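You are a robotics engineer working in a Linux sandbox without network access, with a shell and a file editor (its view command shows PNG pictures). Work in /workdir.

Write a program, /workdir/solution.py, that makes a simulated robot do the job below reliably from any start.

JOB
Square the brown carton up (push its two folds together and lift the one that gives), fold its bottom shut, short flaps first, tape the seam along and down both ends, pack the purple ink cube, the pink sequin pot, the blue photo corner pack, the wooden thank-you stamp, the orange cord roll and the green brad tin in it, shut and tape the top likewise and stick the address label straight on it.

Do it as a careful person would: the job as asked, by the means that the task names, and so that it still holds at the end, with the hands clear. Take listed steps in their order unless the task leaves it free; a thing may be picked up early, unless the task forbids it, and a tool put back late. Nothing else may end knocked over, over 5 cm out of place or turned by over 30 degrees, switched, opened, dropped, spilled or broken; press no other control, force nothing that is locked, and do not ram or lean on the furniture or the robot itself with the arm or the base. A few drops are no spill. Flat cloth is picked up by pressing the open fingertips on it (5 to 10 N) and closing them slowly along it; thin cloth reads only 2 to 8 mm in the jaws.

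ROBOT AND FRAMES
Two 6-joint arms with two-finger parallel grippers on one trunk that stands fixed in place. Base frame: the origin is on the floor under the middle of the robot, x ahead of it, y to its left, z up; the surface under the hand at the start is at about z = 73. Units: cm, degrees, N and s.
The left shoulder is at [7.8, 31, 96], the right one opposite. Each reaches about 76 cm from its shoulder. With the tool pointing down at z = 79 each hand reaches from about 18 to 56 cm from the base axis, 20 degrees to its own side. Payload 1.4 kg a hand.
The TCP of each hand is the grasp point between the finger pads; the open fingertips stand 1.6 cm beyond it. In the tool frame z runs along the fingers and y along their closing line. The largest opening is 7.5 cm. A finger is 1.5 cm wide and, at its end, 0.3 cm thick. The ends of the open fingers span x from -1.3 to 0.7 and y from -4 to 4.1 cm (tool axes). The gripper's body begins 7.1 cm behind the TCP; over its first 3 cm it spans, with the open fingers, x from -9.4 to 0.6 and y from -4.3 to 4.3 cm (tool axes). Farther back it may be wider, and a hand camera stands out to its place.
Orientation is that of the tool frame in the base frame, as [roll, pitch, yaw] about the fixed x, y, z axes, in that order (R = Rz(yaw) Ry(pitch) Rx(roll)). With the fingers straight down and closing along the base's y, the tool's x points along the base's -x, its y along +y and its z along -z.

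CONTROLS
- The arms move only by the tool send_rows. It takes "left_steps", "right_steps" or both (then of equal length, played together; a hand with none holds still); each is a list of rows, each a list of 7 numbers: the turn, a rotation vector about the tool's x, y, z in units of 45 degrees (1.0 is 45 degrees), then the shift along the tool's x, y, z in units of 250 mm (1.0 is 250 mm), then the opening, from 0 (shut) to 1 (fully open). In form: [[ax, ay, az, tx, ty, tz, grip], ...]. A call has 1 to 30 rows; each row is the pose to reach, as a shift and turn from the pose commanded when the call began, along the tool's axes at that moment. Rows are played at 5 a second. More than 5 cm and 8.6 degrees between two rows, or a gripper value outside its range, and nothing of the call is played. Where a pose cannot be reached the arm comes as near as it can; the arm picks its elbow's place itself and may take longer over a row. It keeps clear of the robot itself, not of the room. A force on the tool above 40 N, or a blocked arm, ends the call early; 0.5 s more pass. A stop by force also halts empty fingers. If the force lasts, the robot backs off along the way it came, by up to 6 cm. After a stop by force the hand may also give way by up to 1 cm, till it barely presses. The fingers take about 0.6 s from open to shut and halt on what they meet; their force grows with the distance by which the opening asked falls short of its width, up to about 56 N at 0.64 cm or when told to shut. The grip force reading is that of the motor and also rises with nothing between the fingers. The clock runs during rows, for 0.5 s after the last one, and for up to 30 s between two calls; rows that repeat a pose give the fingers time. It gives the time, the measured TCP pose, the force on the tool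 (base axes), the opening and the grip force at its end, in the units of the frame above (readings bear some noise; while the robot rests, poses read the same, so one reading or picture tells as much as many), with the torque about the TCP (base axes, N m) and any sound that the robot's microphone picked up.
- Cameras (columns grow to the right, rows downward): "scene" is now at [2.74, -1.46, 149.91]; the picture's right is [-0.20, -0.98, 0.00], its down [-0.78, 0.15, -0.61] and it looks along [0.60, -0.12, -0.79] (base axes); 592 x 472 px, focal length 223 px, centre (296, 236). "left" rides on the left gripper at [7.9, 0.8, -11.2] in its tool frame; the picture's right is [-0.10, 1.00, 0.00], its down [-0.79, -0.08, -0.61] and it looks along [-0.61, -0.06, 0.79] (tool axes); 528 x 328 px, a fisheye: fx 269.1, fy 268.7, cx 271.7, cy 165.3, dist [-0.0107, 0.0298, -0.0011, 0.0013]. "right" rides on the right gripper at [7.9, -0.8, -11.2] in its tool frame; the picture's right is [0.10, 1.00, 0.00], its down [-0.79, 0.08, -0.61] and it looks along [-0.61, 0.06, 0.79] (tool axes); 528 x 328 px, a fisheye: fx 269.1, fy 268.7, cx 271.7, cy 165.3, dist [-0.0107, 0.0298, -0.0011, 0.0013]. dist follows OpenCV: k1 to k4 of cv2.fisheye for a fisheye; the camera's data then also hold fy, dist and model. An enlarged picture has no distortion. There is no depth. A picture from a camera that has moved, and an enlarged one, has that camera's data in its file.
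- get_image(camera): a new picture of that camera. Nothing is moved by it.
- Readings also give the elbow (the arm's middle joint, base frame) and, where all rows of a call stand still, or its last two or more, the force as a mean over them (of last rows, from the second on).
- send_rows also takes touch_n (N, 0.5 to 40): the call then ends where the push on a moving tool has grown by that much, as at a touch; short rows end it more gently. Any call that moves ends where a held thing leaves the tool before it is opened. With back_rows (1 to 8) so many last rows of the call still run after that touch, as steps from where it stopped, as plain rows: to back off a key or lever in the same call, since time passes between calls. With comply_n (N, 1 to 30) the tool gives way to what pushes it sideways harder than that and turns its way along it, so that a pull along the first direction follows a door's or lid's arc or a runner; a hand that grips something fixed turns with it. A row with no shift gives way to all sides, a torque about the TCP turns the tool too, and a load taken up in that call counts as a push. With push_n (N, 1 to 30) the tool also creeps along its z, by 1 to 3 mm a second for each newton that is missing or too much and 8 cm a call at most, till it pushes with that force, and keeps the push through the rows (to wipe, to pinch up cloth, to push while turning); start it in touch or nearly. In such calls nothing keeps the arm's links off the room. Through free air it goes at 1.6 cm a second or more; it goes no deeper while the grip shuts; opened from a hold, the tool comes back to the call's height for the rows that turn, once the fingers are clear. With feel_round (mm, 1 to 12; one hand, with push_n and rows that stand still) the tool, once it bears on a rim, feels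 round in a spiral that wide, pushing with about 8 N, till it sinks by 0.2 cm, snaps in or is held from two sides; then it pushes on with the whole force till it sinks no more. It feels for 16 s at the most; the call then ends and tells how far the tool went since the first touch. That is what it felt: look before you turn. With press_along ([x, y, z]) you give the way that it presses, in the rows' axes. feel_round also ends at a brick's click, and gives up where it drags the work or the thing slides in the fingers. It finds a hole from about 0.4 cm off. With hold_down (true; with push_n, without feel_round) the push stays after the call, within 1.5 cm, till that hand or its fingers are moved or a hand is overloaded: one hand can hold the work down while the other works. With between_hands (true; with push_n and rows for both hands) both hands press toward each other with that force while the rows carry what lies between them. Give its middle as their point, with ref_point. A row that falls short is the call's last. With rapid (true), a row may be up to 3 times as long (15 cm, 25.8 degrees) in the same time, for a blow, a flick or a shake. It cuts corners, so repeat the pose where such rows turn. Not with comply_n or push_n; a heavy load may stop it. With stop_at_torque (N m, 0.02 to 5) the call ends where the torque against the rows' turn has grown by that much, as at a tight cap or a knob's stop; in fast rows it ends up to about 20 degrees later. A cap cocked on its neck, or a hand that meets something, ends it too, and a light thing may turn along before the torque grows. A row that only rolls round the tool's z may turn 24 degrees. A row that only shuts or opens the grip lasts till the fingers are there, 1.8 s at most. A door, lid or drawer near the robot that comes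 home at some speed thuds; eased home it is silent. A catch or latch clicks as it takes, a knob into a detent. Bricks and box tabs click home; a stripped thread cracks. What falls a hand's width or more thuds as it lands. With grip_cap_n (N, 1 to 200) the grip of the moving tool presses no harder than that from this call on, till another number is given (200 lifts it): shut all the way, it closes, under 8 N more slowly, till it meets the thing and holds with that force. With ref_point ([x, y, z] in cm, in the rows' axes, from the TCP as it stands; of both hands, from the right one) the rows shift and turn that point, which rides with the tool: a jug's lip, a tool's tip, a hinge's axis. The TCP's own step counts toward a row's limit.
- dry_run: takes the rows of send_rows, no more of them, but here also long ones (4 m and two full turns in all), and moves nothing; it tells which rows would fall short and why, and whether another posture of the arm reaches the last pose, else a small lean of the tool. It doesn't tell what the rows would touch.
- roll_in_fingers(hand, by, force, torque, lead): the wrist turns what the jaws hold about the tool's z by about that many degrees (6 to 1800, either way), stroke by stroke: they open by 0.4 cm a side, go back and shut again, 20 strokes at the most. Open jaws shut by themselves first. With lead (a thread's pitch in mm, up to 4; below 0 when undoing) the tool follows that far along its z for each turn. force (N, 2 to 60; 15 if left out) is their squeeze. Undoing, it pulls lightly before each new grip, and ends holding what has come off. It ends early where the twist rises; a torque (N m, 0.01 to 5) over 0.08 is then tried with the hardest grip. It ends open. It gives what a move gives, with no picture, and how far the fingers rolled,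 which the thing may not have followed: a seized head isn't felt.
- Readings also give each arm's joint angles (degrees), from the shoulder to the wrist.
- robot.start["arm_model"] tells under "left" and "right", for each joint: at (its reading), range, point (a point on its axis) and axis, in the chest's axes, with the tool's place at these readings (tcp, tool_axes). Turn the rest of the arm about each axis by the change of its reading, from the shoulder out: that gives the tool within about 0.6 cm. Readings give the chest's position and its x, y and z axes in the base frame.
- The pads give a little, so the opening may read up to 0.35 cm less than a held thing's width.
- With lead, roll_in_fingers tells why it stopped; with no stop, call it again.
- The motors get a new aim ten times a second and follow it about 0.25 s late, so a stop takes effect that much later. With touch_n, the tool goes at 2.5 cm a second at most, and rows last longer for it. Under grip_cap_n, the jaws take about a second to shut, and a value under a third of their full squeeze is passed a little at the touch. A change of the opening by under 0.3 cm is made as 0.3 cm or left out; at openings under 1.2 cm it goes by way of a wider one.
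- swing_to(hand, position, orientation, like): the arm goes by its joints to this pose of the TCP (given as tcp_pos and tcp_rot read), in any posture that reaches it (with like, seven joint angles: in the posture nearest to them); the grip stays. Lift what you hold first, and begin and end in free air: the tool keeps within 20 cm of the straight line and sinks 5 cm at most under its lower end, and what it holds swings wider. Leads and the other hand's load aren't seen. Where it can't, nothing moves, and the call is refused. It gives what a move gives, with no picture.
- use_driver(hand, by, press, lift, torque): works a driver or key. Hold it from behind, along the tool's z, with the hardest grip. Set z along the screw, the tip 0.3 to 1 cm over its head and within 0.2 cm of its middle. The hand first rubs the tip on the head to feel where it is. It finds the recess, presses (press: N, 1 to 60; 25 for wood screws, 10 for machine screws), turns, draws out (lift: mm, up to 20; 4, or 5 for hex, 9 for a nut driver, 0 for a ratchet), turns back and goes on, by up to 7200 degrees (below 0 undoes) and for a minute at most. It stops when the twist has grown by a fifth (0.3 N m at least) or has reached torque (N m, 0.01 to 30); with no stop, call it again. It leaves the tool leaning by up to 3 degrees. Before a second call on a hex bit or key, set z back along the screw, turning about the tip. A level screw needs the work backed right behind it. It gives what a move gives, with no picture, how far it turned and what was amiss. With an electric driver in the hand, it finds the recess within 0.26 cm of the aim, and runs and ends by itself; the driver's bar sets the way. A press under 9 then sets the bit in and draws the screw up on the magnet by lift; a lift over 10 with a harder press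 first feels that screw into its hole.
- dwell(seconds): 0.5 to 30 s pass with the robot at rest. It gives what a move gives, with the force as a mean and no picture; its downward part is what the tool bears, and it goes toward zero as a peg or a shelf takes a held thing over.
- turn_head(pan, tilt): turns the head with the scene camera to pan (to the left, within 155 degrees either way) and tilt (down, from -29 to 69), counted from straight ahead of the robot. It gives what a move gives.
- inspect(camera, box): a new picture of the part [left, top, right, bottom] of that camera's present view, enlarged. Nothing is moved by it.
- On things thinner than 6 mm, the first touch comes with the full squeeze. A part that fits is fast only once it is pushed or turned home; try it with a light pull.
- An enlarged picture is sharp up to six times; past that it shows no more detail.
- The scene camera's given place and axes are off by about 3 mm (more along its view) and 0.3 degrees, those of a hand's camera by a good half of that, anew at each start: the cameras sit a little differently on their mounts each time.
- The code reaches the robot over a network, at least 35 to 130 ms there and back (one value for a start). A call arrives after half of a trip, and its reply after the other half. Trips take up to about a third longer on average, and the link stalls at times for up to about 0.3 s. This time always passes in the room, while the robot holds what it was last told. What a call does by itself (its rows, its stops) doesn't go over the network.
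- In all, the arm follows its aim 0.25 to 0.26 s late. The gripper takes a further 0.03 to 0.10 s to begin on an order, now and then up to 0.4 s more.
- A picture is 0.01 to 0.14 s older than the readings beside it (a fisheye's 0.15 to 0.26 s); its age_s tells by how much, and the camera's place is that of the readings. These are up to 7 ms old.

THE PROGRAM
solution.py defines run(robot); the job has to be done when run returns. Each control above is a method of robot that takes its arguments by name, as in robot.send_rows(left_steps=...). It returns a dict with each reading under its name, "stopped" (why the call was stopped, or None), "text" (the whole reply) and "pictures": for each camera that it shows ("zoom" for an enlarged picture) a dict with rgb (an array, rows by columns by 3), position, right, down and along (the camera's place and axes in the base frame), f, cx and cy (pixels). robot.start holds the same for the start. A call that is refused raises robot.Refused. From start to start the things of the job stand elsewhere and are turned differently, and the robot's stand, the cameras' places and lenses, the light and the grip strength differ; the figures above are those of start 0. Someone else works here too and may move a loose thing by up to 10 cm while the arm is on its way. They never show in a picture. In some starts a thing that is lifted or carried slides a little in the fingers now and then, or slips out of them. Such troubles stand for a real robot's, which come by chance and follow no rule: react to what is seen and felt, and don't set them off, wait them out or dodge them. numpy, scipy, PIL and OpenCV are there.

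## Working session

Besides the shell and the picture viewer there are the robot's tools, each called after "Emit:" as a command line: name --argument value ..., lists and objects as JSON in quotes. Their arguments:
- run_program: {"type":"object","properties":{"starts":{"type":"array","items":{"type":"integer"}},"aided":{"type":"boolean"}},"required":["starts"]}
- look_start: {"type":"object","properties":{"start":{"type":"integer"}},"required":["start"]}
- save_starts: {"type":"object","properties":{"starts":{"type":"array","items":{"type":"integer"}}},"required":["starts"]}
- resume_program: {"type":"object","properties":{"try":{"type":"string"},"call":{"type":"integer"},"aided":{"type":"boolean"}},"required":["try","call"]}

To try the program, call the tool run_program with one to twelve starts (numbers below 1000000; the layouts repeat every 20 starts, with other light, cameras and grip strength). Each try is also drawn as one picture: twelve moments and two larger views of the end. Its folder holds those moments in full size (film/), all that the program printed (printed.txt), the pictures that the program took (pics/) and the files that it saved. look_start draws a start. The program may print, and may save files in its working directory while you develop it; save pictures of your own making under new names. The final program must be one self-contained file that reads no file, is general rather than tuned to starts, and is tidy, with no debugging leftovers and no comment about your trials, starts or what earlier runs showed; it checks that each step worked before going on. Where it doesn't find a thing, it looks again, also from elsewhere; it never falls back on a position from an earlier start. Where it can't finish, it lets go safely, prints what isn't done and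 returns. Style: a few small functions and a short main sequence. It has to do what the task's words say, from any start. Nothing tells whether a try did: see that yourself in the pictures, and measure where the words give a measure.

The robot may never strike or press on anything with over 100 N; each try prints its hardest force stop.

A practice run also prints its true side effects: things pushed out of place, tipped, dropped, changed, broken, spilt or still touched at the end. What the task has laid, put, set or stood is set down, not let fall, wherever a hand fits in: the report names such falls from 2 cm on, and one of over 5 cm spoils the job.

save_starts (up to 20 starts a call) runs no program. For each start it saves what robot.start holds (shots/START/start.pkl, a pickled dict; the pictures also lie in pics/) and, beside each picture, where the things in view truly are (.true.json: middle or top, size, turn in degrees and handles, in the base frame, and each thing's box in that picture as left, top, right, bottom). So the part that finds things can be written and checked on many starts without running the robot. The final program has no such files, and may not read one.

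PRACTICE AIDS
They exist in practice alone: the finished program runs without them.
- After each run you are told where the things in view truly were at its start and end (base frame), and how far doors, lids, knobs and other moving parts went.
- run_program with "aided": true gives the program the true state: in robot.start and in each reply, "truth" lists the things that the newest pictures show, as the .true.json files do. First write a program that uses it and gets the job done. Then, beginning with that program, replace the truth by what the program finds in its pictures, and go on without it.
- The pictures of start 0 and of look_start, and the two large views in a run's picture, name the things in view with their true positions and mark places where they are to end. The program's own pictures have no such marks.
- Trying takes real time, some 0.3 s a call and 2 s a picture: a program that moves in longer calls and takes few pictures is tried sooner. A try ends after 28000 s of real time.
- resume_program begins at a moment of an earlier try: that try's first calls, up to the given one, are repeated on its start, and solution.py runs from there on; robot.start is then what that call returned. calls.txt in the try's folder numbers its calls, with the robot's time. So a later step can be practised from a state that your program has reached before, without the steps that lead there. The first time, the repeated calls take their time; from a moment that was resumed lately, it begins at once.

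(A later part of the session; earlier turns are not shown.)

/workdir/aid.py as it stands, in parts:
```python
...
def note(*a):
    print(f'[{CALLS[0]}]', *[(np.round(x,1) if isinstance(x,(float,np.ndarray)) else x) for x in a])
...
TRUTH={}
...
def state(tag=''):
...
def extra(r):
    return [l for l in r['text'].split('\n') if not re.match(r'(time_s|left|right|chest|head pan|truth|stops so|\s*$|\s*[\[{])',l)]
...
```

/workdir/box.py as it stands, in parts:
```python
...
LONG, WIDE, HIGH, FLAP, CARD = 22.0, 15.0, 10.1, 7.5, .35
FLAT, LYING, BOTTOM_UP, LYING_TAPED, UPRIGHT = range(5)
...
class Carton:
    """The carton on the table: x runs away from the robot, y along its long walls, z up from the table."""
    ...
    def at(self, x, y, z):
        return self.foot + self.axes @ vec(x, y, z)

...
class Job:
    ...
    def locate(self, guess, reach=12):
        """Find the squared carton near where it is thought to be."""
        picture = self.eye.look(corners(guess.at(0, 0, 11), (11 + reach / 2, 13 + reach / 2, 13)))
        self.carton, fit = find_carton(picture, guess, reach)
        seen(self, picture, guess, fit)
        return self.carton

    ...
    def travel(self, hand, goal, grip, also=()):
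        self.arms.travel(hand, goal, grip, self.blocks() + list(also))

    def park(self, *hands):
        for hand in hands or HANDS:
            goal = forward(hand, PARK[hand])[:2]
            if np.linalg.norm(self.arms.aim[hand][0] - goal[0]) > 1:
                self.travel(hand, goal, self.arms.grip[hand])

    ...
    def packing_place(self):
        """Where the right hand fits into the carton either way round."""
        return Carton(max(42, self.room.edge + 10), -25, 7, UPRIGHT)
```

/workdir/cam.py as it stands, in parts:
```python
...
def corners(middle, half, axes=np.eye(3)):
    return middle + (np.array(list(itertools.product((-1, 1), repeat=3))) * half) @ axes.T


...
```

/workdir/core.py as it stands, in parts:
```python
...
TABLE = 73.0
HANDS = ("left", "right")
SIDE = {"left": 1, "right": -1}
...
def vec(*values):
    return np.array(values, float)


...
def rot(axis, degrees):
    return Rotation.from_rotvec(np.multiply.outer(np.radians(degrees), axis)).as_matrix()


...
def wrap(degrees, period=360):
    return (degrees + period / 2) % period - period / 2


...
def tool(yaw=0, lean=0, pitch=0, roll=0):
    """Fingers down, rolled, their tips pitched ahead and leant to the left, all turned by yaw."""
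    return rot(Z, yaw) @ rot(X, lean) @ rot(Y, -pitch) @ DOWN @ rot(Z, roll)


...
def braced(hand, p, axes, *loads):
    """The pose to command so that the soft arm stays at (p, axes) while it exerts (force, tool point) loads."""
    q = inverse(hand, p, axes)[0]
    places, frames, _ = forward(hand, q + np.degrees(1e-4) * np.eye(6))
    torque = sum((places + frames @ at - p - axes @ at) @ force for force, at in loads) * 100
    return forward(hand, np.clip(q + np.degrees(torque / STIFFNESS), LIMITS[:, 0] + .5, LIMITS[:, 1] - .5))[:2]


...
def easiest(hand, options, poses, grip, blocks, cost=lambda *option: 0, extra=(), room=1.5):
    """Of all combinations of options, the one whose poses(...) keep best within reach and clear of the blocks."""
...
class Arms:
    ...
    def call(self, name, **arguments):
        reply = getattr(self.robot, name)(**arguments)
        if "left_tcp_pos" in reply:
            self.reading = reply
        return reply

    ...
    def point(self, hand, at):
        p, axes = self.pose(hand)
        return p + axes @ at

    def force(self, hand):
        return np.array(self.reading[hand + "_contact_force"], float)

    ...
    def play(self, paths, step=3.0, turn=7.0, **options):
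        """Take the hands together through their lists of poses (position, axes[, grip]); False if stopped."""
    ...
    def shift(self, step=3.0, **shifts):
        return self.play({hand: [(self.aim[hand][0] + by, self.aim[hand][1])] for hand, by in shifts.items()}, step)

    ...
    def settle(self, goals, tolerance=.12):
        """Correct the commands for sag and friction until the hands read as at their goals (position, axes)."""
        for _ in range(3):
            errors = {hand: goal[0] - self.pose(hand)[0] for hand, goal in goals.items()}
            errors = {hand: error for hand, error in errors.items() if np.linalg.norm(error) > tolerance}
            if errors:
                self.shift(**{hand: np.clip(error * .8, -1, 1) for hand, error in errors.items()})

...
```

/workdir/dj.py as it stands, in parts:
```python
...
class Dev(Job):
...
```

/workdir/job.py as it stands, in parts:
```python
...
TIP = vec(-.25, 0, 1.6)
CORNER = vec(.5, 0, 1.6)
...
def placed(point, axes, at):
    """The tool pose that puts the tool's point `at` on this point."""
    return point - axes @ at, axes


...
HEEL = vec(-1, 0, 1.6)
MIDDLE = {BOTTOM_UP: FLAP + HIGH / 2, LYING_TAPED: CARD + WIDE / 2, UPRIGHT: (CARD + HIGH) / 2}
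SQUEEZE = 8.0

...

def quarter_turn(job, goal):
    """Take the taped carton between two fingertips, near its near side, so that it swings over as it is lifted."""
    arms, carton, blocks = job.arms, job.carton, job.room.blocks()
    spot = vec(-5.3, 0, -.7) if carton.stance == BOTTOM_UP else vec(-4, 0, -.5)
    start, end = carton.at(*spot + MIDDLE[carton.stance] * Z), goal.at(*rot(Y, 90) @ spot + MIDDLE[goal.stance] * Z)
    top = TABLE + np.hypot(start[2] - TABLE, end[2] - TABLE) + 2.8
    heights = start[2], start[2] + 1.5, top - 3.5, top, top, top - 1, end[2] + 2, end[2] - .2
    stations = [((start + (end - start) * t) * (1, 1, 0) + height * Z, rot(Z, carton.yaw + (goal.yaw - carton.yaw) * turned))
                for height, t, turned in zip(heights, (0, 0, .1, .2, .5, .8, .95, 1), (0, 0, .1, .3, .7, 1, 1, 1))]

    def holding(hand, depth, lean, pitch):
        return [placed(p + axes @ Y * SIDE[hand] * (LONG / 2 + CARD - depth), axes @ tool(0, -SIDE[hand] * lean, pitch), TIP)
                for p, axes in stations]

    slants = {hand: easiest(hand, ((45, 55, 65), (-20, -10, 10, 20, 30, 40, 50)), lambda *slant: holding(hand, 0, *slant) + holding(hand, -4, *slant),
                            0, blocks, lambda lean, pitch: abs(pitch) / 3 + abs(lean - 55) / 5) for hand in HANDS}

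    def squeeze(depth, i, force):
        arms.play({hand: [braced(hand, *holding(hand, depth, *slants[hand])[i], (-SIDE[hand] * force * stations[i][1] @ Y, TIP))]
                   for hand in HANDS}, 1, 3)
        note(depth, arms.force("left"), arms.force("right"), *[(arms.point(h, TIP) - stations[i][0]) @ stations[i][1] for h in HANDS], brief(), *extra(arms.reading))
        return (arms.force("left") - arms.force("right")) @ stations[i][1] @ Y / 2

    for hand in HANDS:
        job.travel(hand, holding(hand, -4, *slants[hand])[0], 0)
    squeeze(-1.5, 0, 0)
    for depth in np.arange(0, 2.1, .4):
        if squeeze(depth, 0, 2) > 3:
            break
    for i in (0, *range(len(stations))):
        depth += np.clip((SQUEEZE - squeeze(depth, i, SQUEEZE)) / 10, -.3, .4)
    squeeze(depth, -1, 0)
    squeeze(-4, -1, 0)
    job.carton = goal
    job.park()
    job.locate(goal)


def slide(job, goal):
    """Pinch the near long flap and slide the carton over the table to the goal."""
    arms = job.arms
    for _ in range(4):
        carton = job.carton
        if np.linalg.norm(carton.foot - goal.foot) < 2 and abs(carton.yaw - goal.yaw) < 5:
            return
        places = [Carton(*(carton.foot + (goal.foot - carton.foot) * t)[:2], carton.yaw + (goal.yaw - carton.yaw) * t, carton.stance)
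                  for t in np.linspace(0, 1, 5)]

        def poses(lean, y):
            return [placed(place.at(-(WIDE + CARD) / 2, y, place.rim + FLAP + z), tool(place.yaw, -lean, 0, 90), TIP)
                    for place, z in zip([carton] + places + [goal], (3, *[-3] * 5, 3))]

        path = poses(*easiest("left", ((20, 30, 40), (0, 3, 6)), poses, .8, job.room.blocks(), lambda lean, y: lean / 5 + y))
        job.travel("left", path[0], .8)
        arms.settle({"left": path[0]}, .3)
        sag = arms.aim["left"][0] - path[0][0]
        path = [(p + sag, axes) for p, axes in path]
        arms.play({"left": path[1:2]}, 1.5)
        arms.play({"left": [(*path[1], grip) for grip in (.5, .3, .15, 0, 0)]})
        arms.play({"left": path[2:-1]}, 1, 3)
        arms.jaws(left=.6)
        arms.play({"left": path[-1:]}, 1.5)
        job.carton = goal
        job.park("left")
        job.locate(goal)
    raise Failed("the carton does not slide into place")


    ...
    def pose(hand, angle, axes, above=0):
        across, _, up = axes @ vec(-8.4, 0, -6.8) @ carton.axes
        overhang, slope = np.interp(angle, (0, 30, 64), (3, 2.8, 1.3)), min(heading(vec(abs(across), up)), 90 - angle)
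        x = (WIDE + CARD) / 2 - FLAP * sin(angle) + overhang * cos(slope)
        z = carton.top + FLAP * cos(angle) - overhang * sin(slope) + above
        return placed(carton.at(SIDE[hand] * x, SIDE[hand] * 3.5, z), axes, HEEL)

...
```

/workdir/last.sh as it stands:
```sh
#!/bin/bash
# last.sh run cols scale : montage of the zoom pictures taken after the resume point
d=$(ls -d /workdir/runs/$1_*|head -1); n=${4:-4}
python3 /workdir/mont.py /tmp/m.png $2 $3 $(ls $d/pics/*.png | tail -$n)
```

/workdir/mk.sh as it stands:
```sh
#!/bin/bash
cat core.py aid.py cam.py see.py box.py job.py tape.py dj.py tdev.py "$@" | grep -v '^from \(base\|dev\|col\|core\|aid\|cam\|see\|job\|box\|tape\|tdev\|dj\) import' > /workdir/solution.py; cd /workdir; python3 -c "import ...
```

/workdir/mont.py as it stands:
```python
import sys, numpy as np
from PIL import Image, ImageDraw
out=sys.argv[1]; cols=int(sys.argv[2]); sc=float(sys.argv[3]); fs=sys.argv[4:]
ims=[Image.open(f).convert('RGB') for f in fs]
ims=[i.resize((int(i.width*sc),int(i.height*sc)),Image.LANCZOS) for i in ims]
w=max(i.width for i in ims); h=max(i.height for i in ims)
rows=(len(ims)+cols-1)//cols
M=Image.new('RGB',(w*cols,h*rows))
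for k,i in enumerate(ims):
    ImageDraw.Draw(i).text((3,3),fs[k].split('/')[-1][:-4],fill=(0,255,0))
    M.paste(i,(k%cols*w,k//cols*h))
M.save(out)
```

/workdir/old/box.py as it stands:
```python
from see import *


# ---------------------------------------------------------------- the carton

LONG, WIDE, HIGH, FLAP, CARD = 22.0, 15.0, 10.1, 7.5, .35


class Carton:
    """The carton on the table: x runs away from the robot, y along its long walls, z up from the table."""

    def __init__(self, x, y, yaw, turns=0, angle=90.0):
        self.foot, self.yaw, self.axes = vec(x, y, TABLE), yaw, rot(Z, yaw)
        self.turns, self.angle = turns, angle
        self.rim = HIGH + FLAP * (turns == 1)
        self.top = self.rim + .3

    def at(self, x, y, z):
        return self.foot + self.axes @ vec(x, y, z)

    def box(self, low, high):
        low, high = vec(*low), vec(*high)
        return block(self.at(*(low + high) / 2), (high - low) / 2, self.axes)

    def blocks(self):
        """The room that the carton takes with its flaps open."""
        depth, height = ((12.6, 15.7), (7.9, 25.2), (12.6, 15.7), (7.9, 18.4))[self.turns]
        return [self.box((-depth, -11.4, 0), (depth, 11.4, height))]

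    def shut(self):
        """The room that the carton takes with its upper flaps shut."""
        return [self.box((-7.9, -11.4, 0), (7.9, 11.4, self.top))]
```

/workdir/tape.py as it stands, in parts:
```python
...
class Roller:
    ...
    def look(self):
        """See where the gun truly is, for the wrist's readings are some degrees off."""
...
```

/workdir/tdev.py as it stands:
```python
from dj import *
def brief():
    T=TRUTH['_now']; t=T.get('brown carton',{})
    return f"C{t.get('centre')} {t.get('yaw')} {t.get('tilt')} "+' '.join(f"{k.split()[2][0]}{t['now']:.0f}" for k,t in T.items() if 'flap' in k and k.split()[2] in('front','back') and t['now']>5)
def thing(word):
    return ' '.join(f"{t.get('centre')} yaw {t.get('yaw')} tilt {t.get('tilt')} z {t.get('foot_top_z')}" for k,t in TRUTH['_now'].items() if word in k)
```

View /workdir/runs/084_start1/film.png

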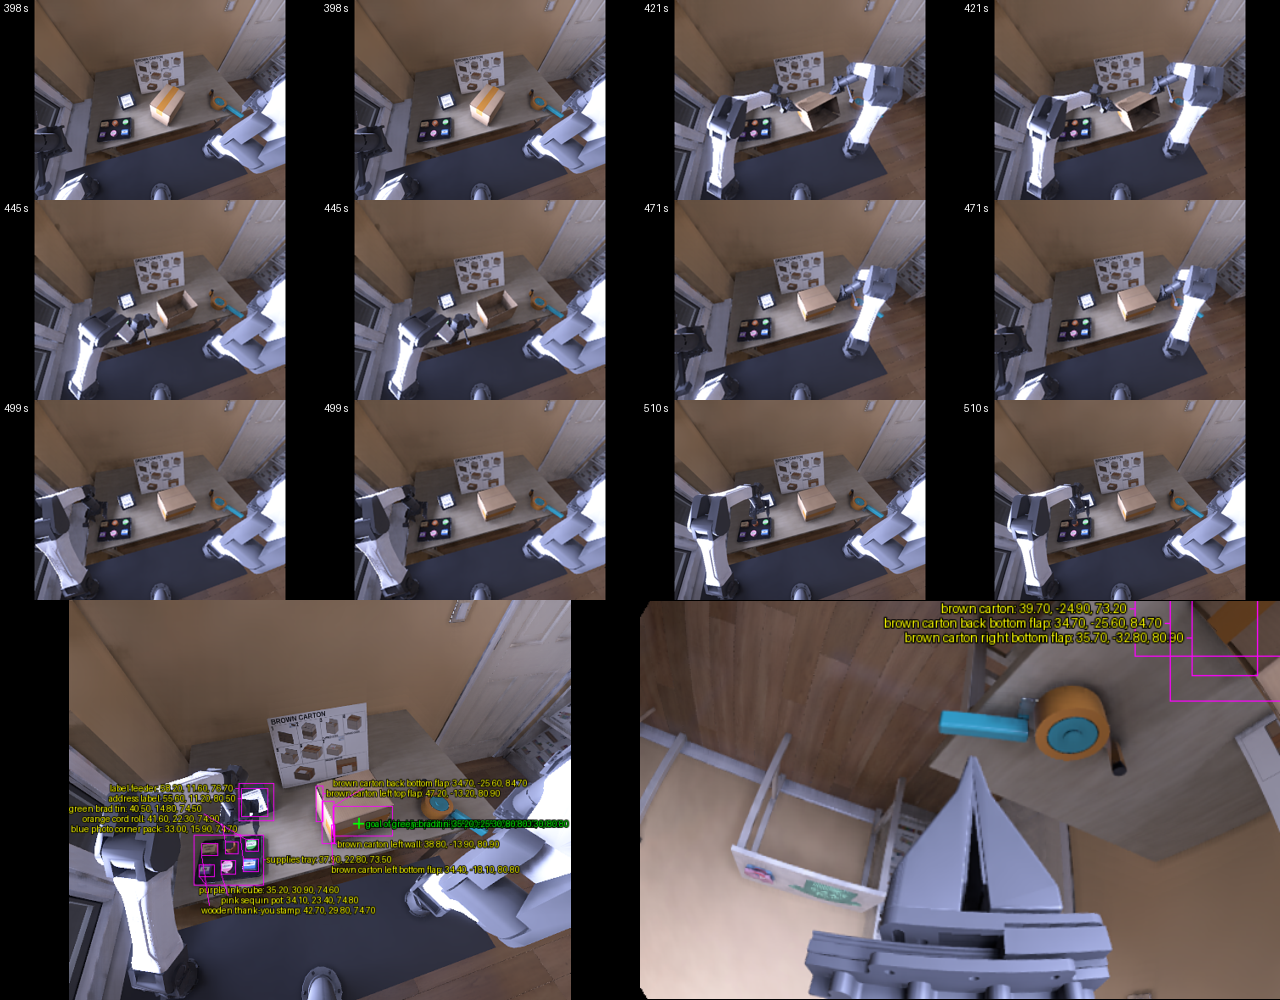

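```bash
cd /workdir && cat > t2.py <<'EOF'
from tdev import *
def run(robot):
    job=Dev(robot,'082',216)
    c=job.carton; state(); g=job.packing_place()
    quarter_turn(job,Carton(*g.at(0,3,0)[:2],g.yaw+5,LYING_TAPED)); note('TURNED')
    quarter_turn(job,g); note('UPRIGHT')
    a=job.arms
    c=job.carton
    job.travel('right',(c.at(0,0,23),c.axes@rot(Y,-12)@tool(roll=-90)),.64)
    job.eye.look(corners(c.at(0,0,30),(14,14,14)))
    job.travel('left',(c.at(-2,30,36),tool(c.yaw-90,0,75,180)),1)
    a.call('inspect',camera='left',box=[120,0,420,300])
EOF
./mk.sh t2.py
```

```text
(no output)
```

Emit:
resume_program --try "082_start1" --call 216 --aided true

```text
start 1: the program crashed; ended at 501 s after 43 calls; force stops 0; side effects: none; picture: runs/085_start1/film.png
truly, at the start (base frame, cm): brown carton middle [41.7, -12.7, 73.2], turned -106.0 degrees; purple ink cube middle [35.2, 30.9, 74.6], turned -102.0 degrees; brown carton inside top [37.4, -11.5, 80.8], turned -106.0 degrees; pink sequin pot middle [34.1, 23.4, 74.8], turned -97.0 degrees; blue photo corner pack middle [33.0, 15.9, 74.7], turned -101.0 degrees; wooden thank-you stamp middle [42.7, 29.8, 74.7], turned -96.0 degrees; orange cord roll middle [41.6, 22.3, 74.9], turned -100.0 degrees; green brad tin middle [40.5, 14.8, 74.5], turned -95.0 degrees; address label middle [55.6, 11.2, 80.5], turned -80.0 degrees; brown carton left bottom flap middle [34.5, -7.0, 73.8], turned to 0.0 degrees (shut 90.0, open 0.0); brown carton front bottom flap middle [33.2, -10.2, 73.2], turned to 0.0 degrees (shut 90.0, open 0.0); brown carton left wall middle [42.7, -9.3, 73.8], turned to 2.0 degrees (shut 90.0, open 0.0); brown carton back bottom flap middle [29.0, -24.6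, 74.1], turned to 0.0 degrees (shut 90.0, open 0.0); supplies tray middle [37.9, 22.8, 73.5], turned -98.0 degrees; brown carton back wall middle [37.5, -27.1, 74.1], turned to 178.0 degrees (shut 90.0, open 0.0); brown carton left top flap middle [50.8, -11.7, 73.8], turned to 0.0 degrees (shut 90.0, open 0.0)
truly, at the end (base frame, cm): brown carton middle [49.9, -24.8, 78.2], turned -92.0 degrees; purple ink cube middle [35.2, 30.9, 74.6], turned -102.0 degrees; brown carton inside top [42.2, -24.6, 73.8], turned -92.0 degrees; pink sequin pot middle [34.1, 23.4, 74.8], turned -97.0 degrees; blue photo corner pack middle [33.0, 15.9, 74.7], turned -101.0 degrees; wooden thank-you stamp middle [42.7, 29.8, 74.7], turned -96.0 degrees; orange cord roll middle [41.6, 22.3, 74.9], turned -100.0 degrees; green brad tin middle [40.5, 14.8, 74.5], turned -95.0 degrees; address label middle [55.6, 11.2, 80.5], turned -80.0 degrees; brown carton back top flap middle [34.6, -24.6, 87.1], turned to 1.1 degrees (shut 90.0, open 0.0); brown carton front top flap middle [49.1, -24.8, 87.0], turned to 12.3 degrees (shut 90.0, open 0.0); brown carton right top flap middle [41.9, -35.8, 86.7], turned to 1.5 degrees (shut 90.0, open 0.0); brown carton left top flap middle [42.5, -13.5, 86.7], turned to 0.4 degrees (shut 90.0, open 0.0); brown carton back wall middle [34.5, -24.6, 78.2], turned to 91.1 degrees (shut 90.0, open 0.0); brown carton right wall middle [41.9, -35.9, 78.2], turned to 88.9 degrees (shut 90.0, open 0.0); brown carton left wall middle [42.5, -13.5, 78.2], turned to 88.9 degrees (shut 90.0, open 0.0)
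truly, parts that move: brown carton left bottom flap turns from 90 (shut) to 0 (open) degrees: 0 at the start, 0 to 91.2 on the way, 90 at the end; brown carton front bottom flap turns from 90 (shut) to 0 (open) degrees: 0 at the start, 0 to 90.4 on the way, 90.3 at the end; brown carton left wall turns from 90 (shut) to 0 (open) degrees: 2 at the start, 2 to 89 on the way, 88.9 at the end; brown carton back bottom flap turns from 90 (shut) to 0 (open) degrees: 0 at the start, 0 to 90.4 on the way, 90.3 at the end; brown carton back wall turns from 90 (shut) to 0 (open) degrees: 178 at the start, 91.1 to 178 on the way, 91.1 at the end; brown carton left top flap turns from 90 (shut) to 0 (open) degrees: 0 at the start, 0 to 0.4 on the way, 0.4 at the end; window handle turns from 0 (shut) to 90 (open) degrees: 0 at the start, 0 to 0 on the way, 0 at the end; brown carton front top flap turns from 90 (shut) to 0 (open) degrees: 1.7 at the start, 0.7 to 28.1 on the way, 12.3 at the end
1] [ 0.7 11.2 -0.1] [ -0.6 -11.2  -0.2] C[36.5, -24.8, 89.5] -81.0 158 f12
[243] 0.0 [-2.6  8.5 -1.3] [ 1.2 -7.2 -1.1] [ 0.6 11.  -0.2] [ -0.7 -11.2  -0.4] C[36.5, -25.5, 78.2] -89.0 67 
[244] 0.0 [-0.3  7.2 -1. ] [-1.  -6.4 -0.7] [ 0.3 11.2  0. ] [ -0.6 -11.1  -0. ] C[41.2, -25.2, 79.0] -91.0 71 
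[245] 0.1 [-3.2 10.  -0.2] [-0.7 -8.8  0.3] [ 0.5 11.1 -0. ] [ -0.6 -11.   -0.2] C[46.2, -25.0, 78.5] -93.0 76 
[246] -0.0 [-3.4 11.   0.5] [-2.3 -8.1  3.6] [ 0.4 11.3  0. ] [ -0.6 -11.    0.1] C[49.7, -24.8, 78.6] -92.0 90 
[247] -0.2 [-2.5 11.5  5.7] [ -3.  -17.3  17.6] [-0.2 11.4  1.3] [ -0.9 -10.8   1.3] C[49.9, -24.8, 78.2] -92.0 90 
[248] -0.5 [3.4 2.  7.5] [-4.6 -7.  13.6] [-0.1 11.6  1.2] [ -0.8 -11.1   1.2] C[49.9, -24.8, 78.2] -92.0 90 
[249] -4 [ 2.5 -1.1  0.4] [-1.6  1.4  0.9] [-0.1 15.2  0.1] [  0.1 -15.4   0.1] C[49.9, -24.8, 78.2] -92.0 90 
[252]  C[49.9, -24.8, 78.2] yaw-92 tilt90 w 88.9
[252] carton [ 41.7 -25.1] -0.9 skew 0.7 [ 4. 13. -1.  5.] fit 84.6 moved [-0.3 -0.1 -7.9] err [-0.6 -0.5  1.1]
[252] UPRIGHT
[255] REACH left 36 37 [ 40.1   5.  109. ] [ 13.  10. 110.  22.  19. 129.]
[257] STOPPED ['left hand out of reach, approached as far as the arm can: row 1 (row 1: joint 6 at its end (1 is at the shoulder); short by 0.6 cm and 2.0 degrees)']
[257] REACH left 24 25 [ 40.1   5.  109. ] [ 13.  10. 110.  22.  19. 129.]
[258] STOPPED ['left hand out of reach, approached as far as the arm can: row 17 (row 17: joint 6 at its end (1 is at the shoulder); short by 0.4 cm and 1.0 degrees)']
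[258] REACH left 24 25 [ 40.1   5.  109. ] [ 13.  10. 110.  22.  19. 129.]
[259] STOPPED ['left hand out of reach, approached as far as the arm can: row 18 (row 18: joint 6 at its end (1 is at the shoulder); short by 0.4 cm and 2.0 degrees)']
Traceback (most recent call last):
  File "solution.py", line 1243, in run
    job.travel('left',(c.at(-2,30,36),tool(c.yaw-90,0,75,180)),1)
    ~~~~~~~~~~^^^^^^^^^^^^^^^^^^^^^^^^^^^^^^^^^^^^^^^^^^^^^^^^^^^
  File "solution.py", line 642, in travel
    self.arms.travel(hand, goal, grip, self.blocks() + list(also))
    ~~~~~~~~~~~~~~~~^^^^^^^^^^^^^^^^^^^^^^^^^^^^^^^^^^^^^^^^^^^^^^
  File "solution.py", line 269, in travel
    raise Failed("an arm does not get through")
<run_path>.Failed: an arm does not get through
```

```bash
cd /workdir && grep -o '^\[[0-9]*\]\|C\[.*\|carton.*\|[A-Z]\{6,\}.*' runs/085*/printed.txt | paste - - | cut -c1-120; ./last.sh 085 2 1 2
```

```text
[216]	C[37.0, -23.3, 85.6] yaw-48 tilt90 fbf=90 ftf=2 rbf=91 w 90.0
[216]	[216]
[219]	C[37.0, -23.3, 85.6] -48.0 90 f90
[220]	C[36.7, -22.6, 85.6] -49.0 90 f90
[221]	C[36.8, -22.6, 85.7] -49.0 90 f90
[222]	C[36.8, -22.6, 85.7] -50.0 90 f90
[223]	C[36.8, -22.5, 87.0] -49.0 95 f90
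[224]	C[37.7, -22.0, 91.1] -53.0 113 f90
[225]	C[37.5, -21.4, 89.2] -56.0 156 f90
[226]	C[32.6, -25.2, 88.5] -63.0 180 f90
[227]	C[32.6, -25.2, 88.5] -63.0 180 f90
[228]	C[32.6, -25.2, 88.5] -64.0 180 f90 b90
[229]	C[32.7, -24.6, 88.5] -63.0 180 f90 b90
[230]	C[32.8, -24.6, 88.5] -63.0 180 f90 b90
[231]	C[35.6, -30.9, 91.8] -62.0 157 f90 b90 f21
[234]	C[32.1, -24.8, 88.5] yaw-77 tilt180 ftf=12 rbf=90 w 88.9
[234]	carton [ 31.5 -25.4] 13.2 skew 1.0 [ 1.  8. -2.  6.] fit 79.1 moved [-10.2  -3.4   1.2] err [-0.6 -0.6  0.2]
[234]	TURNED
[234]	[234]
[234]	[237]
C[32.1, -24.8, 88.5] -77.0 180 f12	[238]
C[32.2, -24.8, 88.5] -77.0 180 f12	[239]
C[32.1, -25.0, 88.5] -78.0 180 f12	[240]
C[32.1, -25.0, 88.6] -78.0 180 f12	[241]
C[33.3, -24.9, 89.1] -79.0 172 f12	[242]
C[36.5, -24.8, 89.5] -81.0 158 f12	[243]
C[36.5, -25.5, 78.2] -89.0 67 	[244]
C[41.2, -25.2, 79.0] -91.0 71 	[245]
C[46.2, -25.0, 78.5] -93.0 76 	[246]
C[49.7, -24.8, 78.6] -92.0 90 	[247]
C[49.9, -24.8, 78.2] -92.0 90 	[248]
C[49.9, -24.8, 78.2] -92.0 90 	[249]
C[49.9, -24.8, 78.2] -92.0 90 	[252]
C[49.9, -24.8, 78.2] yaw-92 tilt90 w 88.9	[252]
carton [ 41.7 -25.1] -0.9 skew 0.7 [ 4. 13. -1.  5.] fit 84.6 moved [-0.3 -0.1 -7.9] err [-0.6 -0.5  1.1]	[252]
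UPRIGHT	[255]
[257]	STOPPED ['left hand out of reach, approached as far as the arm can: row 1 (row 1: joint 6 at its end (1 is at the 
[257]	[258]
STOPPED ['left hand out of reach, approached as far as the arm can: row 17 (row 17: joint 6 at its end (1 is at the shou
[259]	STOPPED ['left hand out of reach, approached as far as the arm can: row 18 (row 18: joint 6 at its end (1 is at th
```

View /tmp/m.png

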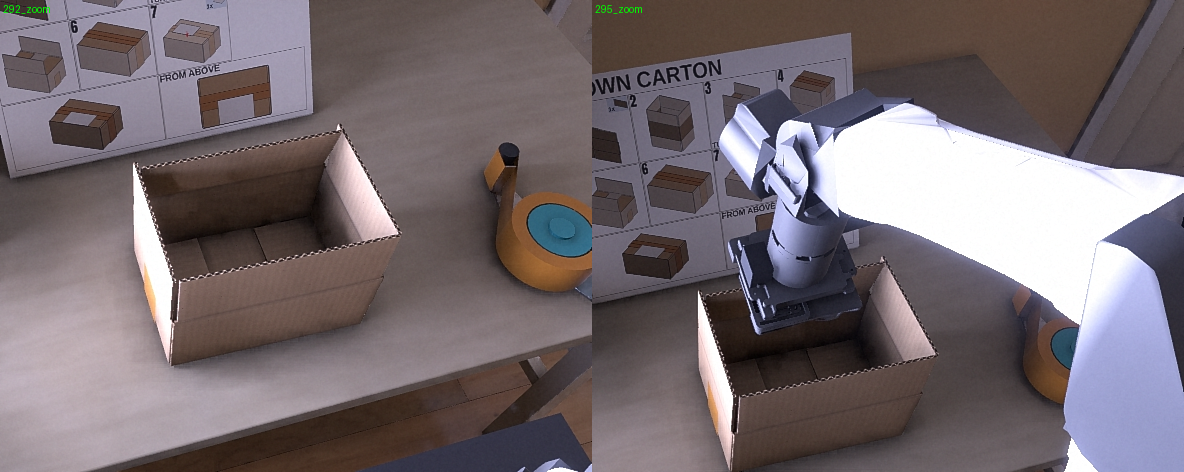

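```bash
cd /workdir && sed -n 2,32p runs/085*/printed.txt | cut -c1-220
```

```text
[216] easiest left (55, -10) margin 25.0 gap 2.7
[216] easiest right (45, 50) margin 18.0 gap 9.2
[219] -1.5 [-0.7  0.8  0.7] [ 2.6 -1.2 -0.6] [ 0.1 12.8  0.3] [ -0.1 -12.9  -0.3] C[37.0, -23.3, 85.6] -48.0 90 f90
[220] 0.0 [-3.5  5.1  1.8] [ 2.6 -4.4  0.3] [ 0.1 11.5 -0.1] [  0.  -11.7  -0.4] C[36.7, -22.6, 85.6] -49.0 90 f90
[221] 0.0 [-6.7  8.4 -0.3] [ 4.4 -5.8  0.4] [ 0.2 11.4  0. ] [  0.  -11.6  -0.4] C[36.8, -22.6, 85.7] -49.0 90 f90
[222] -0.1 [-4.1  6.   1.4] [ 4.5 -5.1 -0.5] [ 0.2 11.4  0. ] [  0.  -11.6  -0.5] C[36.8, -22.6, 85.7] -50.0 90 f90
[223] -0.0 [-5.3  7.9 -2.4] [ 5.7 -6.3  0.5] [ 0.2 11.4 -0.3] [ -0.  -11.5  -0.6] C[36.8, -22.5, 87.0] -49.0 95 f90
[224] -0.1 [-6.1  7.6  0. ] [ 6.6 -8.7 -0.5] [ 0.4 11.4 -0.2] [ -0.2 -11.5  -0.6] C[37.7, -22.0, 91.1] -53.0 113 f90
[225] -0.3 [-0.1 -0.2 -0.1] [ 1.4 -1.6 -0.6] [ 0.6 10.7  0.9] [ -0.4 -10.3  -0.1] C[37.5, -21.4, 89.2] -56.0 156 f90
[226] 0.1 [-1.4  1.5 -0.3] [ 1.9 -0.4 -0.8] [0.8 9.9 1.6] [-0.6 -8.9  0.8] C[32.6, -25.2, 88.5] -63.0 180 f90
[227] 0.5 [-2.4  2.3  0.4] [ 0.2 -0.6 -0.2] [0.6 9.7 1.3] [-0.9 -8.4  0.6] C[32.6, -25.2, 88.5] -63.0 180 f90
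[228] 0.9 [-1.   0.4  1.2] [ 0.3 -1.7  6.8] [0.5 9.4 1.3] [-0.8 -7.9  1.2] C[32.6, -25.2, 88.5] -64.0 180 f90 b90
[229] 1.3 [-1.   0.9  0.9] [-1.5 -7.5 21.6] [0.5 9.  1.3] [-0.6 -7.2  3.2] C[32.7, -24.6, 88.5] -63.0 180 f90 b90
[230] 1.7 [-1.1  1.1  1.1] [-6.8 -2.5 22.8] [0.2 9.6 0.3] [-0.5 -7.4  3.1] C[32.8, -24.6, 88.5] -63.0 180 f90 b90
[231] -4 [ 1.9 -0.7 -0.9] [ 3.8 -0.4 19.5] [ 0.1 15.4 -0.3] [  0.7 -13.8   3.3] C[35.6, -30.9, 91.8] -62.0 157 f90 b90 f21
[234]  C[32.1, -24.8, 88.5] yaw-77 tilt180 ftf=12 rbf=90 w 88.9
[234] carton [ 31.5 -25.4] 13.2 skew 1.0 [ 1.  8. -2.  6.] fit 79.1 moved [-10.2  -3.4   1.2] err [-0.6 -0.6  0.2]
[234] TURNED
[234] easiest left (45, -20) margin 20.0 gap 1.0
[234] easiest right (45, 20) margin 10.0 gap 1.1
[234] TIGHT way left 1.0 23
[237] -1.5 [-1.9  1.1  0.3] [ 0.7 -0.7 -0.8] [ 0.1 12.9  0.1] [ -0.2 -12.8  -0.1] C[32.1, -24.8, 88.5] -77.0 180 f12
[238] 0.0 [-1.3  5.7  0.4] [-0.1 -1.8  1.4] [ 0.1 11.4  0.2] [  0.1 -11.3  -0.2] C[32.2, -24.8, 88.5] -77.0 180 f12
[239] 0.0 [-2.5 12.4  3.3] [ 1.6 -9.8  0.8] [ 0.2 11.2  0.3] [ -0.1 -11.2  -0.1] C[32.1, -25.0, 88.5] -78.0 180 f12
[240] -0.3 [ 0.3  5.1 -0.3] [ 1.3 -6.3 -0.8] [ 0.3 11.2  0.3] [ -0.3 -11.3   0. ] C[32.1, -25.0, 88.6] -78.0 180 f12
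[241] -0.1 [-1.7  7.9 -0.7] [ 1.3 -8.6 -1.4] [ 0.5 11.2  0. ] [ -0.3 -11.3  -0.2] C[33.3, -24.9, 89.1] -79.0 172 f12
[242] -0.1 [-0.3  6.2 -1.4] [ 1.  -7.6 -1.1] [ 0.7 11.2 -0.1] [ -0.6 -11.2  -0.2] C[36.5, -24.8, 89.5] -81.0 158 f12
[243] 0.0 [-2.6  8.5 -1.3] [ 1.2 -7.2 -1.1] [ 0.6 11.  -0.2] [ -0.7 -11.2  -0.4] C[36.5, -25.5, 78.2] -89.0 67 
[244] 0.0 [-0.3  7.2 -1. ] [-1.  -6.4 -0.7] [ 0.3 11.2  0. ] [ -0.6 -11.1  -0. ] C[41.2, -25.2, 79.0] -91.0 71 
[245] 0.1 [-3.2 10.  -0.2] [-0.7 -8.8  0.3] [ 0.5 11.1 -0. ] [ -0.6 -11.   -0.2] C[46.2, -25.0, 78.5] -93.0 76 
[246] -0.0 [-3.4 11.   0.5] [-2.3 -8.1  3.6] [ 0.4 11.3  0. ] [ -0.6 -11.    0.1] C[49.7, -24.8, 78.6] -92.0 90 
```

```bash
cd /workdir && python3 - <<'EOF'
s=open('job.py').read()
a=s.index('def quarter_turn'); b=s.index('def slide(')
s=s[:a]+'''def quarter_turn(job, goal):
    """Take the taped carton between two fingertips, off its middle, so that it swings over as it is lifted."""
    arms, carton, blocks = job.arms, job.carton, job.room.blocks()
    spot = vec(-4.5, 0, -.2) if carton.stance == BOTTOM_UP else vec(-4, 0, -.2)
    start, end = carton.at(*spot + MIDDLE[carton.stance] * Z), goal.at(*rot(Y, 90) @ spot + MIDDLE[goal.stance] * Z)
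    top = TABLE + np.hypot(start[2] - TABLE, end[2] - TABLE) + 1.8
    way = [start, start + 1.5 * Z, start * (1, 1, 0) + (top - 2) * Z]
    way += [(start + (end - 5 * goal.axes @ X - start) * t) * (1, 1, 0) + top * Z for t in (.2, .6, 1)]
    way += [end + goal.axes @ vec(x, 0, z) for x, z in ((-3, 0, top - 2 - end[2])[::2], (-1, 2), (-.4, 1), (0, .4), (0, -.2))]
    frames = rot(Z, np.interp(range(len(way)), (2, 5), (carton.yaw, goal.yaw)))

    def holding(hand, depth, lean, pitch):
        return [placed(p + axes @ Y * SIDE[hand] * (LONG / 2 + CARD - depth), axes @ tool(0, -SIDE[hand] * lean, pitch),
                       CORNER if pitch > 0 else HEEL) for p, axes in zip(way, frames)]

    slants = {hand: easiest(hand, ((45, 55, 65), (-25, -12, 12, 25, 38, 50)), lambda *slant: holding(hand, 0, *slant) + holding(hand, -4, *slant),
                            0, blocks, lambda lean, pitch: abs(pitch) / 3 + abs(lean - 55) / 5) for hand in HANDS}

    def squeeze(depth, i, force):
        arms.play({hand: [braced(hand, *holding(hand, depth, *slants[hand])[i], (-SIDE[hand] * force * frames[i] @ Y, TIP))]
                   for hand in HANDS}, 1, 3)
        note(round(depth, 1), arms.force("left"), arms.force("right"), *[(arms.point(h, TIP) - way[i]) @ frames[i] for h in HANDS], brief(), *extra(arms.reading))
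        return (arms.force("left") - arms.force("right")) @ frames[i] @ Y / 2

    for hand in HANDS:
        job.travel(hand, holding(hand, -4, *slants[hand])[0], 0)
    squeeze(-1.5, 0, 0)
    for depth in np.arange(0, 2.1, .4):
        if squeeze(depth, 0, 2) > 3:
            break
    for i in (0, *range(len(way))):
        push = squeeze(depth, i, SQUEEZE)
        if push < 3 or i > 7 and (arms.force("left") + arms.force("right"))[2] > 7:
            break
        depth += np.clip((SQUEEZE - push) / 15, -.3, .3)
    squeeze(depth, i, 0)
    squeeze(-4, i, 0)
    job.carton = goal
    job.park()
    job.locate(goal)


'''.replace("(-3, 0, top - 2 - end[2])[::2]","(-3, top - 2 - end[2])")+s[b:]
s=s.replace('SQUEEZE = 8.0','SQUEEZE = 9.0')
open('job.py','w').write(s)
EOF
cat > t2.py <<'EOF'
from tdev import *
def run(robot):
    job=Dev(robot,'082',216)
    c=job.carton; state(); g=job.packing_place()
    quarter_turn(job,Carton(*g.at(0,3,0)[:2],g.yaw+5,LYING_TAPED)); note('TURNED')
    quarter_turn(job,g); note('UPRIGHT')
    a=job.arms
    def inside():
        t=TRUTH['brown carton inside']; return Carton(*t['top'][:2],wrap(t['yaw']+90,180),UPRIGHT)
    for lean,tilt in ((0,0),(10,0),(0,20),(10,20),(22,20),(10,32)):
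        c=job.locate(job.carton,4); c=inside()
        axes=c.axes@rot(Y,-lean)@rot(X,-tilt)@tool(roll=-90)
        x0,y0=-1.8+lean*.24,-tilt*.18
        job.travel('right',(c.at(x0,y0,22),axes),.64)
        a.settle({'right':(c.at(x0,y0,21),axes)}); sag=a.aim['right'][0]-c.at(x0,y0,21)
        out=[]
        for dx,dy in ((0,0),(3,0),(-3,0),(0,0),(0,3),(0,-3),(0,0)):
            ok=a.play({'right':[(c.at(x0+dx,y0+dy,3.9)+sag,axes)]},1.5)
            k=inside(); rel=(a.pose('right')[0]-k.foot)@k.axes
            note(lean,tilt,(dx,dy),'rel',rel,'moved',(k.foot-c.foot)[:2]@c.axes[:2,:2],k.yaw-c.yaw,'F',a.force('right'),brief()[22:],'brown carton inside' in TRUTH['_now'])
            if a.force('right')[2]>8 or not ok: break
        a.shift(right=19*Z)
        job.park('right')
EOF
./mk.sh t2.py
```

```text
(no output)
```

Emit:
resume_program --try "082_start1" --call 216 --aided true

```text
start 1: the program ran to its end; ended at 667 s after 133 calls; force stops 0; side effects: none; picture: runs/086_start1/film.png
truly, at the start (base frame, cm): brown carton middle [41.7, -12.7, 73.2], turned -106.0 degrees; purple ink cube middle [35.2, 30.9, 74.6], turned -102.0 degrees; brown carton inside top [37.4, -11.5, 80.8], turned -106.0 degrees; pink sequin pot middle [34.1, 23.4, 74.8], turned -97.0 degrees; blue photo corner pack middle [33.0, 15.9, 74.7], turned -101.0 degrees; wooden thank-you stamp middle [42.7, 29.8, 74.7], turned -96.0 degrees; orange cord roll middle [41.6, 22.3, 74.9], turned -100.0 degrees; green brad tin middle [40.5, 14.8, 74.5], turned -95.0 degrees; address label middle [55.6, 11.2, 80.5], turned -80.0 degrees; brown carton left bottom flap middle [34.5, -7.0, 73.8], turned to 0.0 degrees (shut 90.0, open 0.0); brown carton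 front bottom flap middle [33.2, -10.2, 73.2], turned to 0.0 degrees (shut 90.0, open 0.0); brown carton left wall middle [42.7, -9.3, 73.8], turned to 2.0 degrees (shut 90.0, open 0.0); brown carton back bottom flap middle [29.0, -24.6, 74.1], turned to 0.0 degrees (shut 90.0, open 0.0); supplies tray middle [37.9, 22.8, 73.5], turned -98.0 degrees; brown carton back wall middle [37.5, -27.1, 74.1], turned to 178.0 degrees (shut 90.0, open 0.0); brown carton left top flap middle [50.8, -11.7, 73.8], turned to 0.0 degrees (shut 90.0, open 0.0)
truly, at the end (base frame, cm): brown carton middle [47.0, -19.0, 78.2], turned -68.0 degrees; purple ink cube middle [35.2, 30.9, 74.6], turned -102.0 degrees; brown carton inside top [39.9, -21.9, 73.8], turned -68.0 degrees; pink sequin pot middle [34.1, 23.4, 74.8], turned -97.0 degrees; blue photo corner pack middle [33.0, 15.9, 74.7], turned -101.0 degrees; wooden thank-you stamp middle [42.7, 29.8, 74.7], turned -96.0 degrees; orange cord roll middle [41.6, 22.3, 74.9], turned -100.0 degrees; green brad tin middle [40.5, 14.8, 74.5], turned -95.0 degrees; address label middle [55.6, 11.2, 80.5], turned -80.0 degrees; window handle middle [39.4, 52.9, 110.7], turned to 0.0 degrees (shut 0.0, open 90.0); supplies tray middle [37.9, 22.8, 73.5], turned -98.0 degrees; brown carton back top flap middle [32.9, -25.0, 87.1], turned to -0.2 degrees (shut 90.0, open 0.0); teal tape gun middle [34.1, -63.0, 75.9], turned 27.0 degrees; brown carton right top flap middle [44.2, -32.5, 86.7], turned to -1.4 degrees (shut 90.0, open 0.0); brown carton back wall middle [32.9, -25.0, 78.3], turned to 91.1 degrees (shut 90.0, open 0.0); brown carton right wall middle [44.2, -32.4, 78.3], turned to 88.9 degrees (shut 90.0, open 0.0)
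truly, parts that move: brown carton left bottom flap turns from 90 (shut) to 0 (open) degrees: 0 at the start, 0 to 91.2 on the way, 89.9 at the end; brown carton front bottom flap turns from 90 (shut) to 0 (open) degrees: 0 at the start, 0 to 90.4 on the way, 90.2 at the end; brown carton left wall turns from 90 (shut) to 0 (open) degrees: 2 at the start, 2 to 89 on the way, 88.9 at the end; brown carton back bottom flap turns from 90 (shut) to 0 (open) degrees: 0 at the start, 0 to 90.4 on the way, 89.9 at the end; brown carton back wall turns from 90 (shut) to 0 (open) degrees: 178 at the start, 91.1 to 178 on the way, 91.1 at the end; brown carton left top flap turns from 90 (shut) to 0 (open) degrees: 0 at the start, -1.5 to 0 on the way, -1.5 at the end; window handle turns from 0 (shut) to 90 (open) degrees: 0 at the start, 0 to 0 on the way, 0 at the end; brown carton front top flap turns from 90 (shut) to 0 (open) degrees: 1.7 at the start, -1.5 to 1.7 on the way, -0.9 at the end
 -2. -1.  2.] fit 85.3 moved [0.1 1.  1.2] err [-0.7 -0.4  0.9]
[309] 10 20 (0, 0) rel [ 0.6 -3.4  4. ] moved [0. 0.] 0.0 F [-0.5 -0.6  1.1] 84.0 90 f90 b90 True
[310] 10 20 (3, 0) rel [ 2.2 -4.5  3.9] moved [1.6 1.3] -7.0 F [-0.7 -1.   1.8] 91.0 90 f90 b90 True
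[311] 10 20 (-3, 0) rel [-1.7 -5.7  3.7] moved [-0.8  2.1] 0.0 F [ 1.8  0.4 -0.3] 84.0 90 b90 f90 True
[312] 10 20 (0, 0) rel [ 1.1 -5.6  4. ] moved [-0.5  2.3] -1.0 F [-1.7  0.1  1. ] 85.0 90 f90 b90 True
[313] 10 20 (0, 3) rel [ 0.  -4.   3.8] moved [0.3 3.7] 4.0 F [-1.5 -0.9  0.3] 80.0 90 f90 b90 True
[314] 10 20 (0, -3) rel [-0.4 -7.7  3.8] moved [-0.2  1.1] 7.0 F [ 0.7  1.5 -0.7] 77.0 90 b90 f90 True
[315] 10 20 (0, 0) rel [-0.4 -4.8  3.8] moved [0.2 1.4] 7.0 F [-1.8  0.1  1.6] 77.0 90 b90 f90 True
[319]  C[46.1, -22.8, 78.2] yaw-77 tilt90 w 88.9
[319] carton [ 38.2 -25.1] 14.3 skew 0.7 [ 0. -0. -1.  3.] fit 87.6 moved [0.1 1.4 7.5] err [-0.5 -0.6  1.3]
[325] 22 20 (0, 0) rel [ 3.4 -3.5  4. ] moved [0. 0.] 0.0 F [-0.5 -1.2  0.2] 77.0 90 f90 b90 True
[326] 22 20 (3, 0) rel [ 4.3 -3.6  4.1] moved [2.3 0.2] -3.0 F [-1.5 -1.   0.4] 80.0 90 f90 b90 True
[327] 22 20 (-3, 0) rel [-0.2 -5.1  3.7] moved [0.  1.4] 8.0 F [ 1.3 -1.1 -1.5] 69.0 90 b90 f90 True
[328] 22 20 (0, 0) rel [ 2.6 -5.6  3.9] moved [0.5 1.7] 6.0 F [-1.4 -0.4  0.9] 71.0 90 f90 b90 True
[329] 22 20 (0, 3) rel [ 2.6 -2.9  3.9] moved [0.7 2. ] 6.0 F [-1.  -2.4  0.3] 71.0 90 f90 b90 True
[330] 22 20 (0, -3) rel [ 1.8 -7.9  3.8] moved [0.3 0.9] 8.0 F [ 1.2  0.6 -0.2] 69.0 90 f90 b90 True
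[331] 22 20 (0, 0) rel [ 2.5 -4.9  4. ] moved [0.4 1. ] 7.0 F [-1.1 -1.   0.4] 70.0 90 f90 b90 True
[335]  C[46.2, -20.9, 78.2] yaw-70 tilt90 w 88.9
[335] carton [ 38.7 -24. ] 21.0 skew 1.2 [-2.  1. -1.  3.] fit 88.1 moved [0.5 1.  6.6] err [-0.3 -0.5  1. ]
[340] 10 32 (0, 0) rel [ 0.  -6.1  4. ] moved [1.5 0.2] -3.0 F [-1.3  0.1  0.6] 73.0 90 b90 f90 True
[341] 10 32 (3, 0) rel [ 1.9 -6.4  3.9] moved [2.5 0.7] -7.0 F [-1.3 -0.9  1.1] 77.0 90 f90 b90 True
[342] 10 32 (-3, 0) rel [-1.7 -7.2  3.7] moved [-0.4  1.1] -2.0 F [ 1.8  0.6 -0.7] 72.0 90 b90 f90 True
[343] 10 32 (0, 0) rel [ 1.1 -7.3  4. ] moved [0.1 1.4] -4.0 F [-1.8 -0.6  2.1] 74.0 90 f90 b90 True
[344] 10 32 (0, 3) rel [-0.8 -5.6  3.9] moved [1.2 2.8] 3.0 F [ 0.  -0.6  0.5] 67.0 90 b90 f90 True
[345] 10 32 (0, -3) rel [ -1.1 -10.1   3.6] moved [1.4 1.2] 2.0 F [ 1.3 -0.2 -0.7] 68.0 90 b90 f90 True
[346] 10 32 (0, 0) rel [-0.8 -7.   3.7] moved [1.4 1.2] 2.0 F [-1.1 -1.5 -0.3] 68.0 90 b90 f90 True
```

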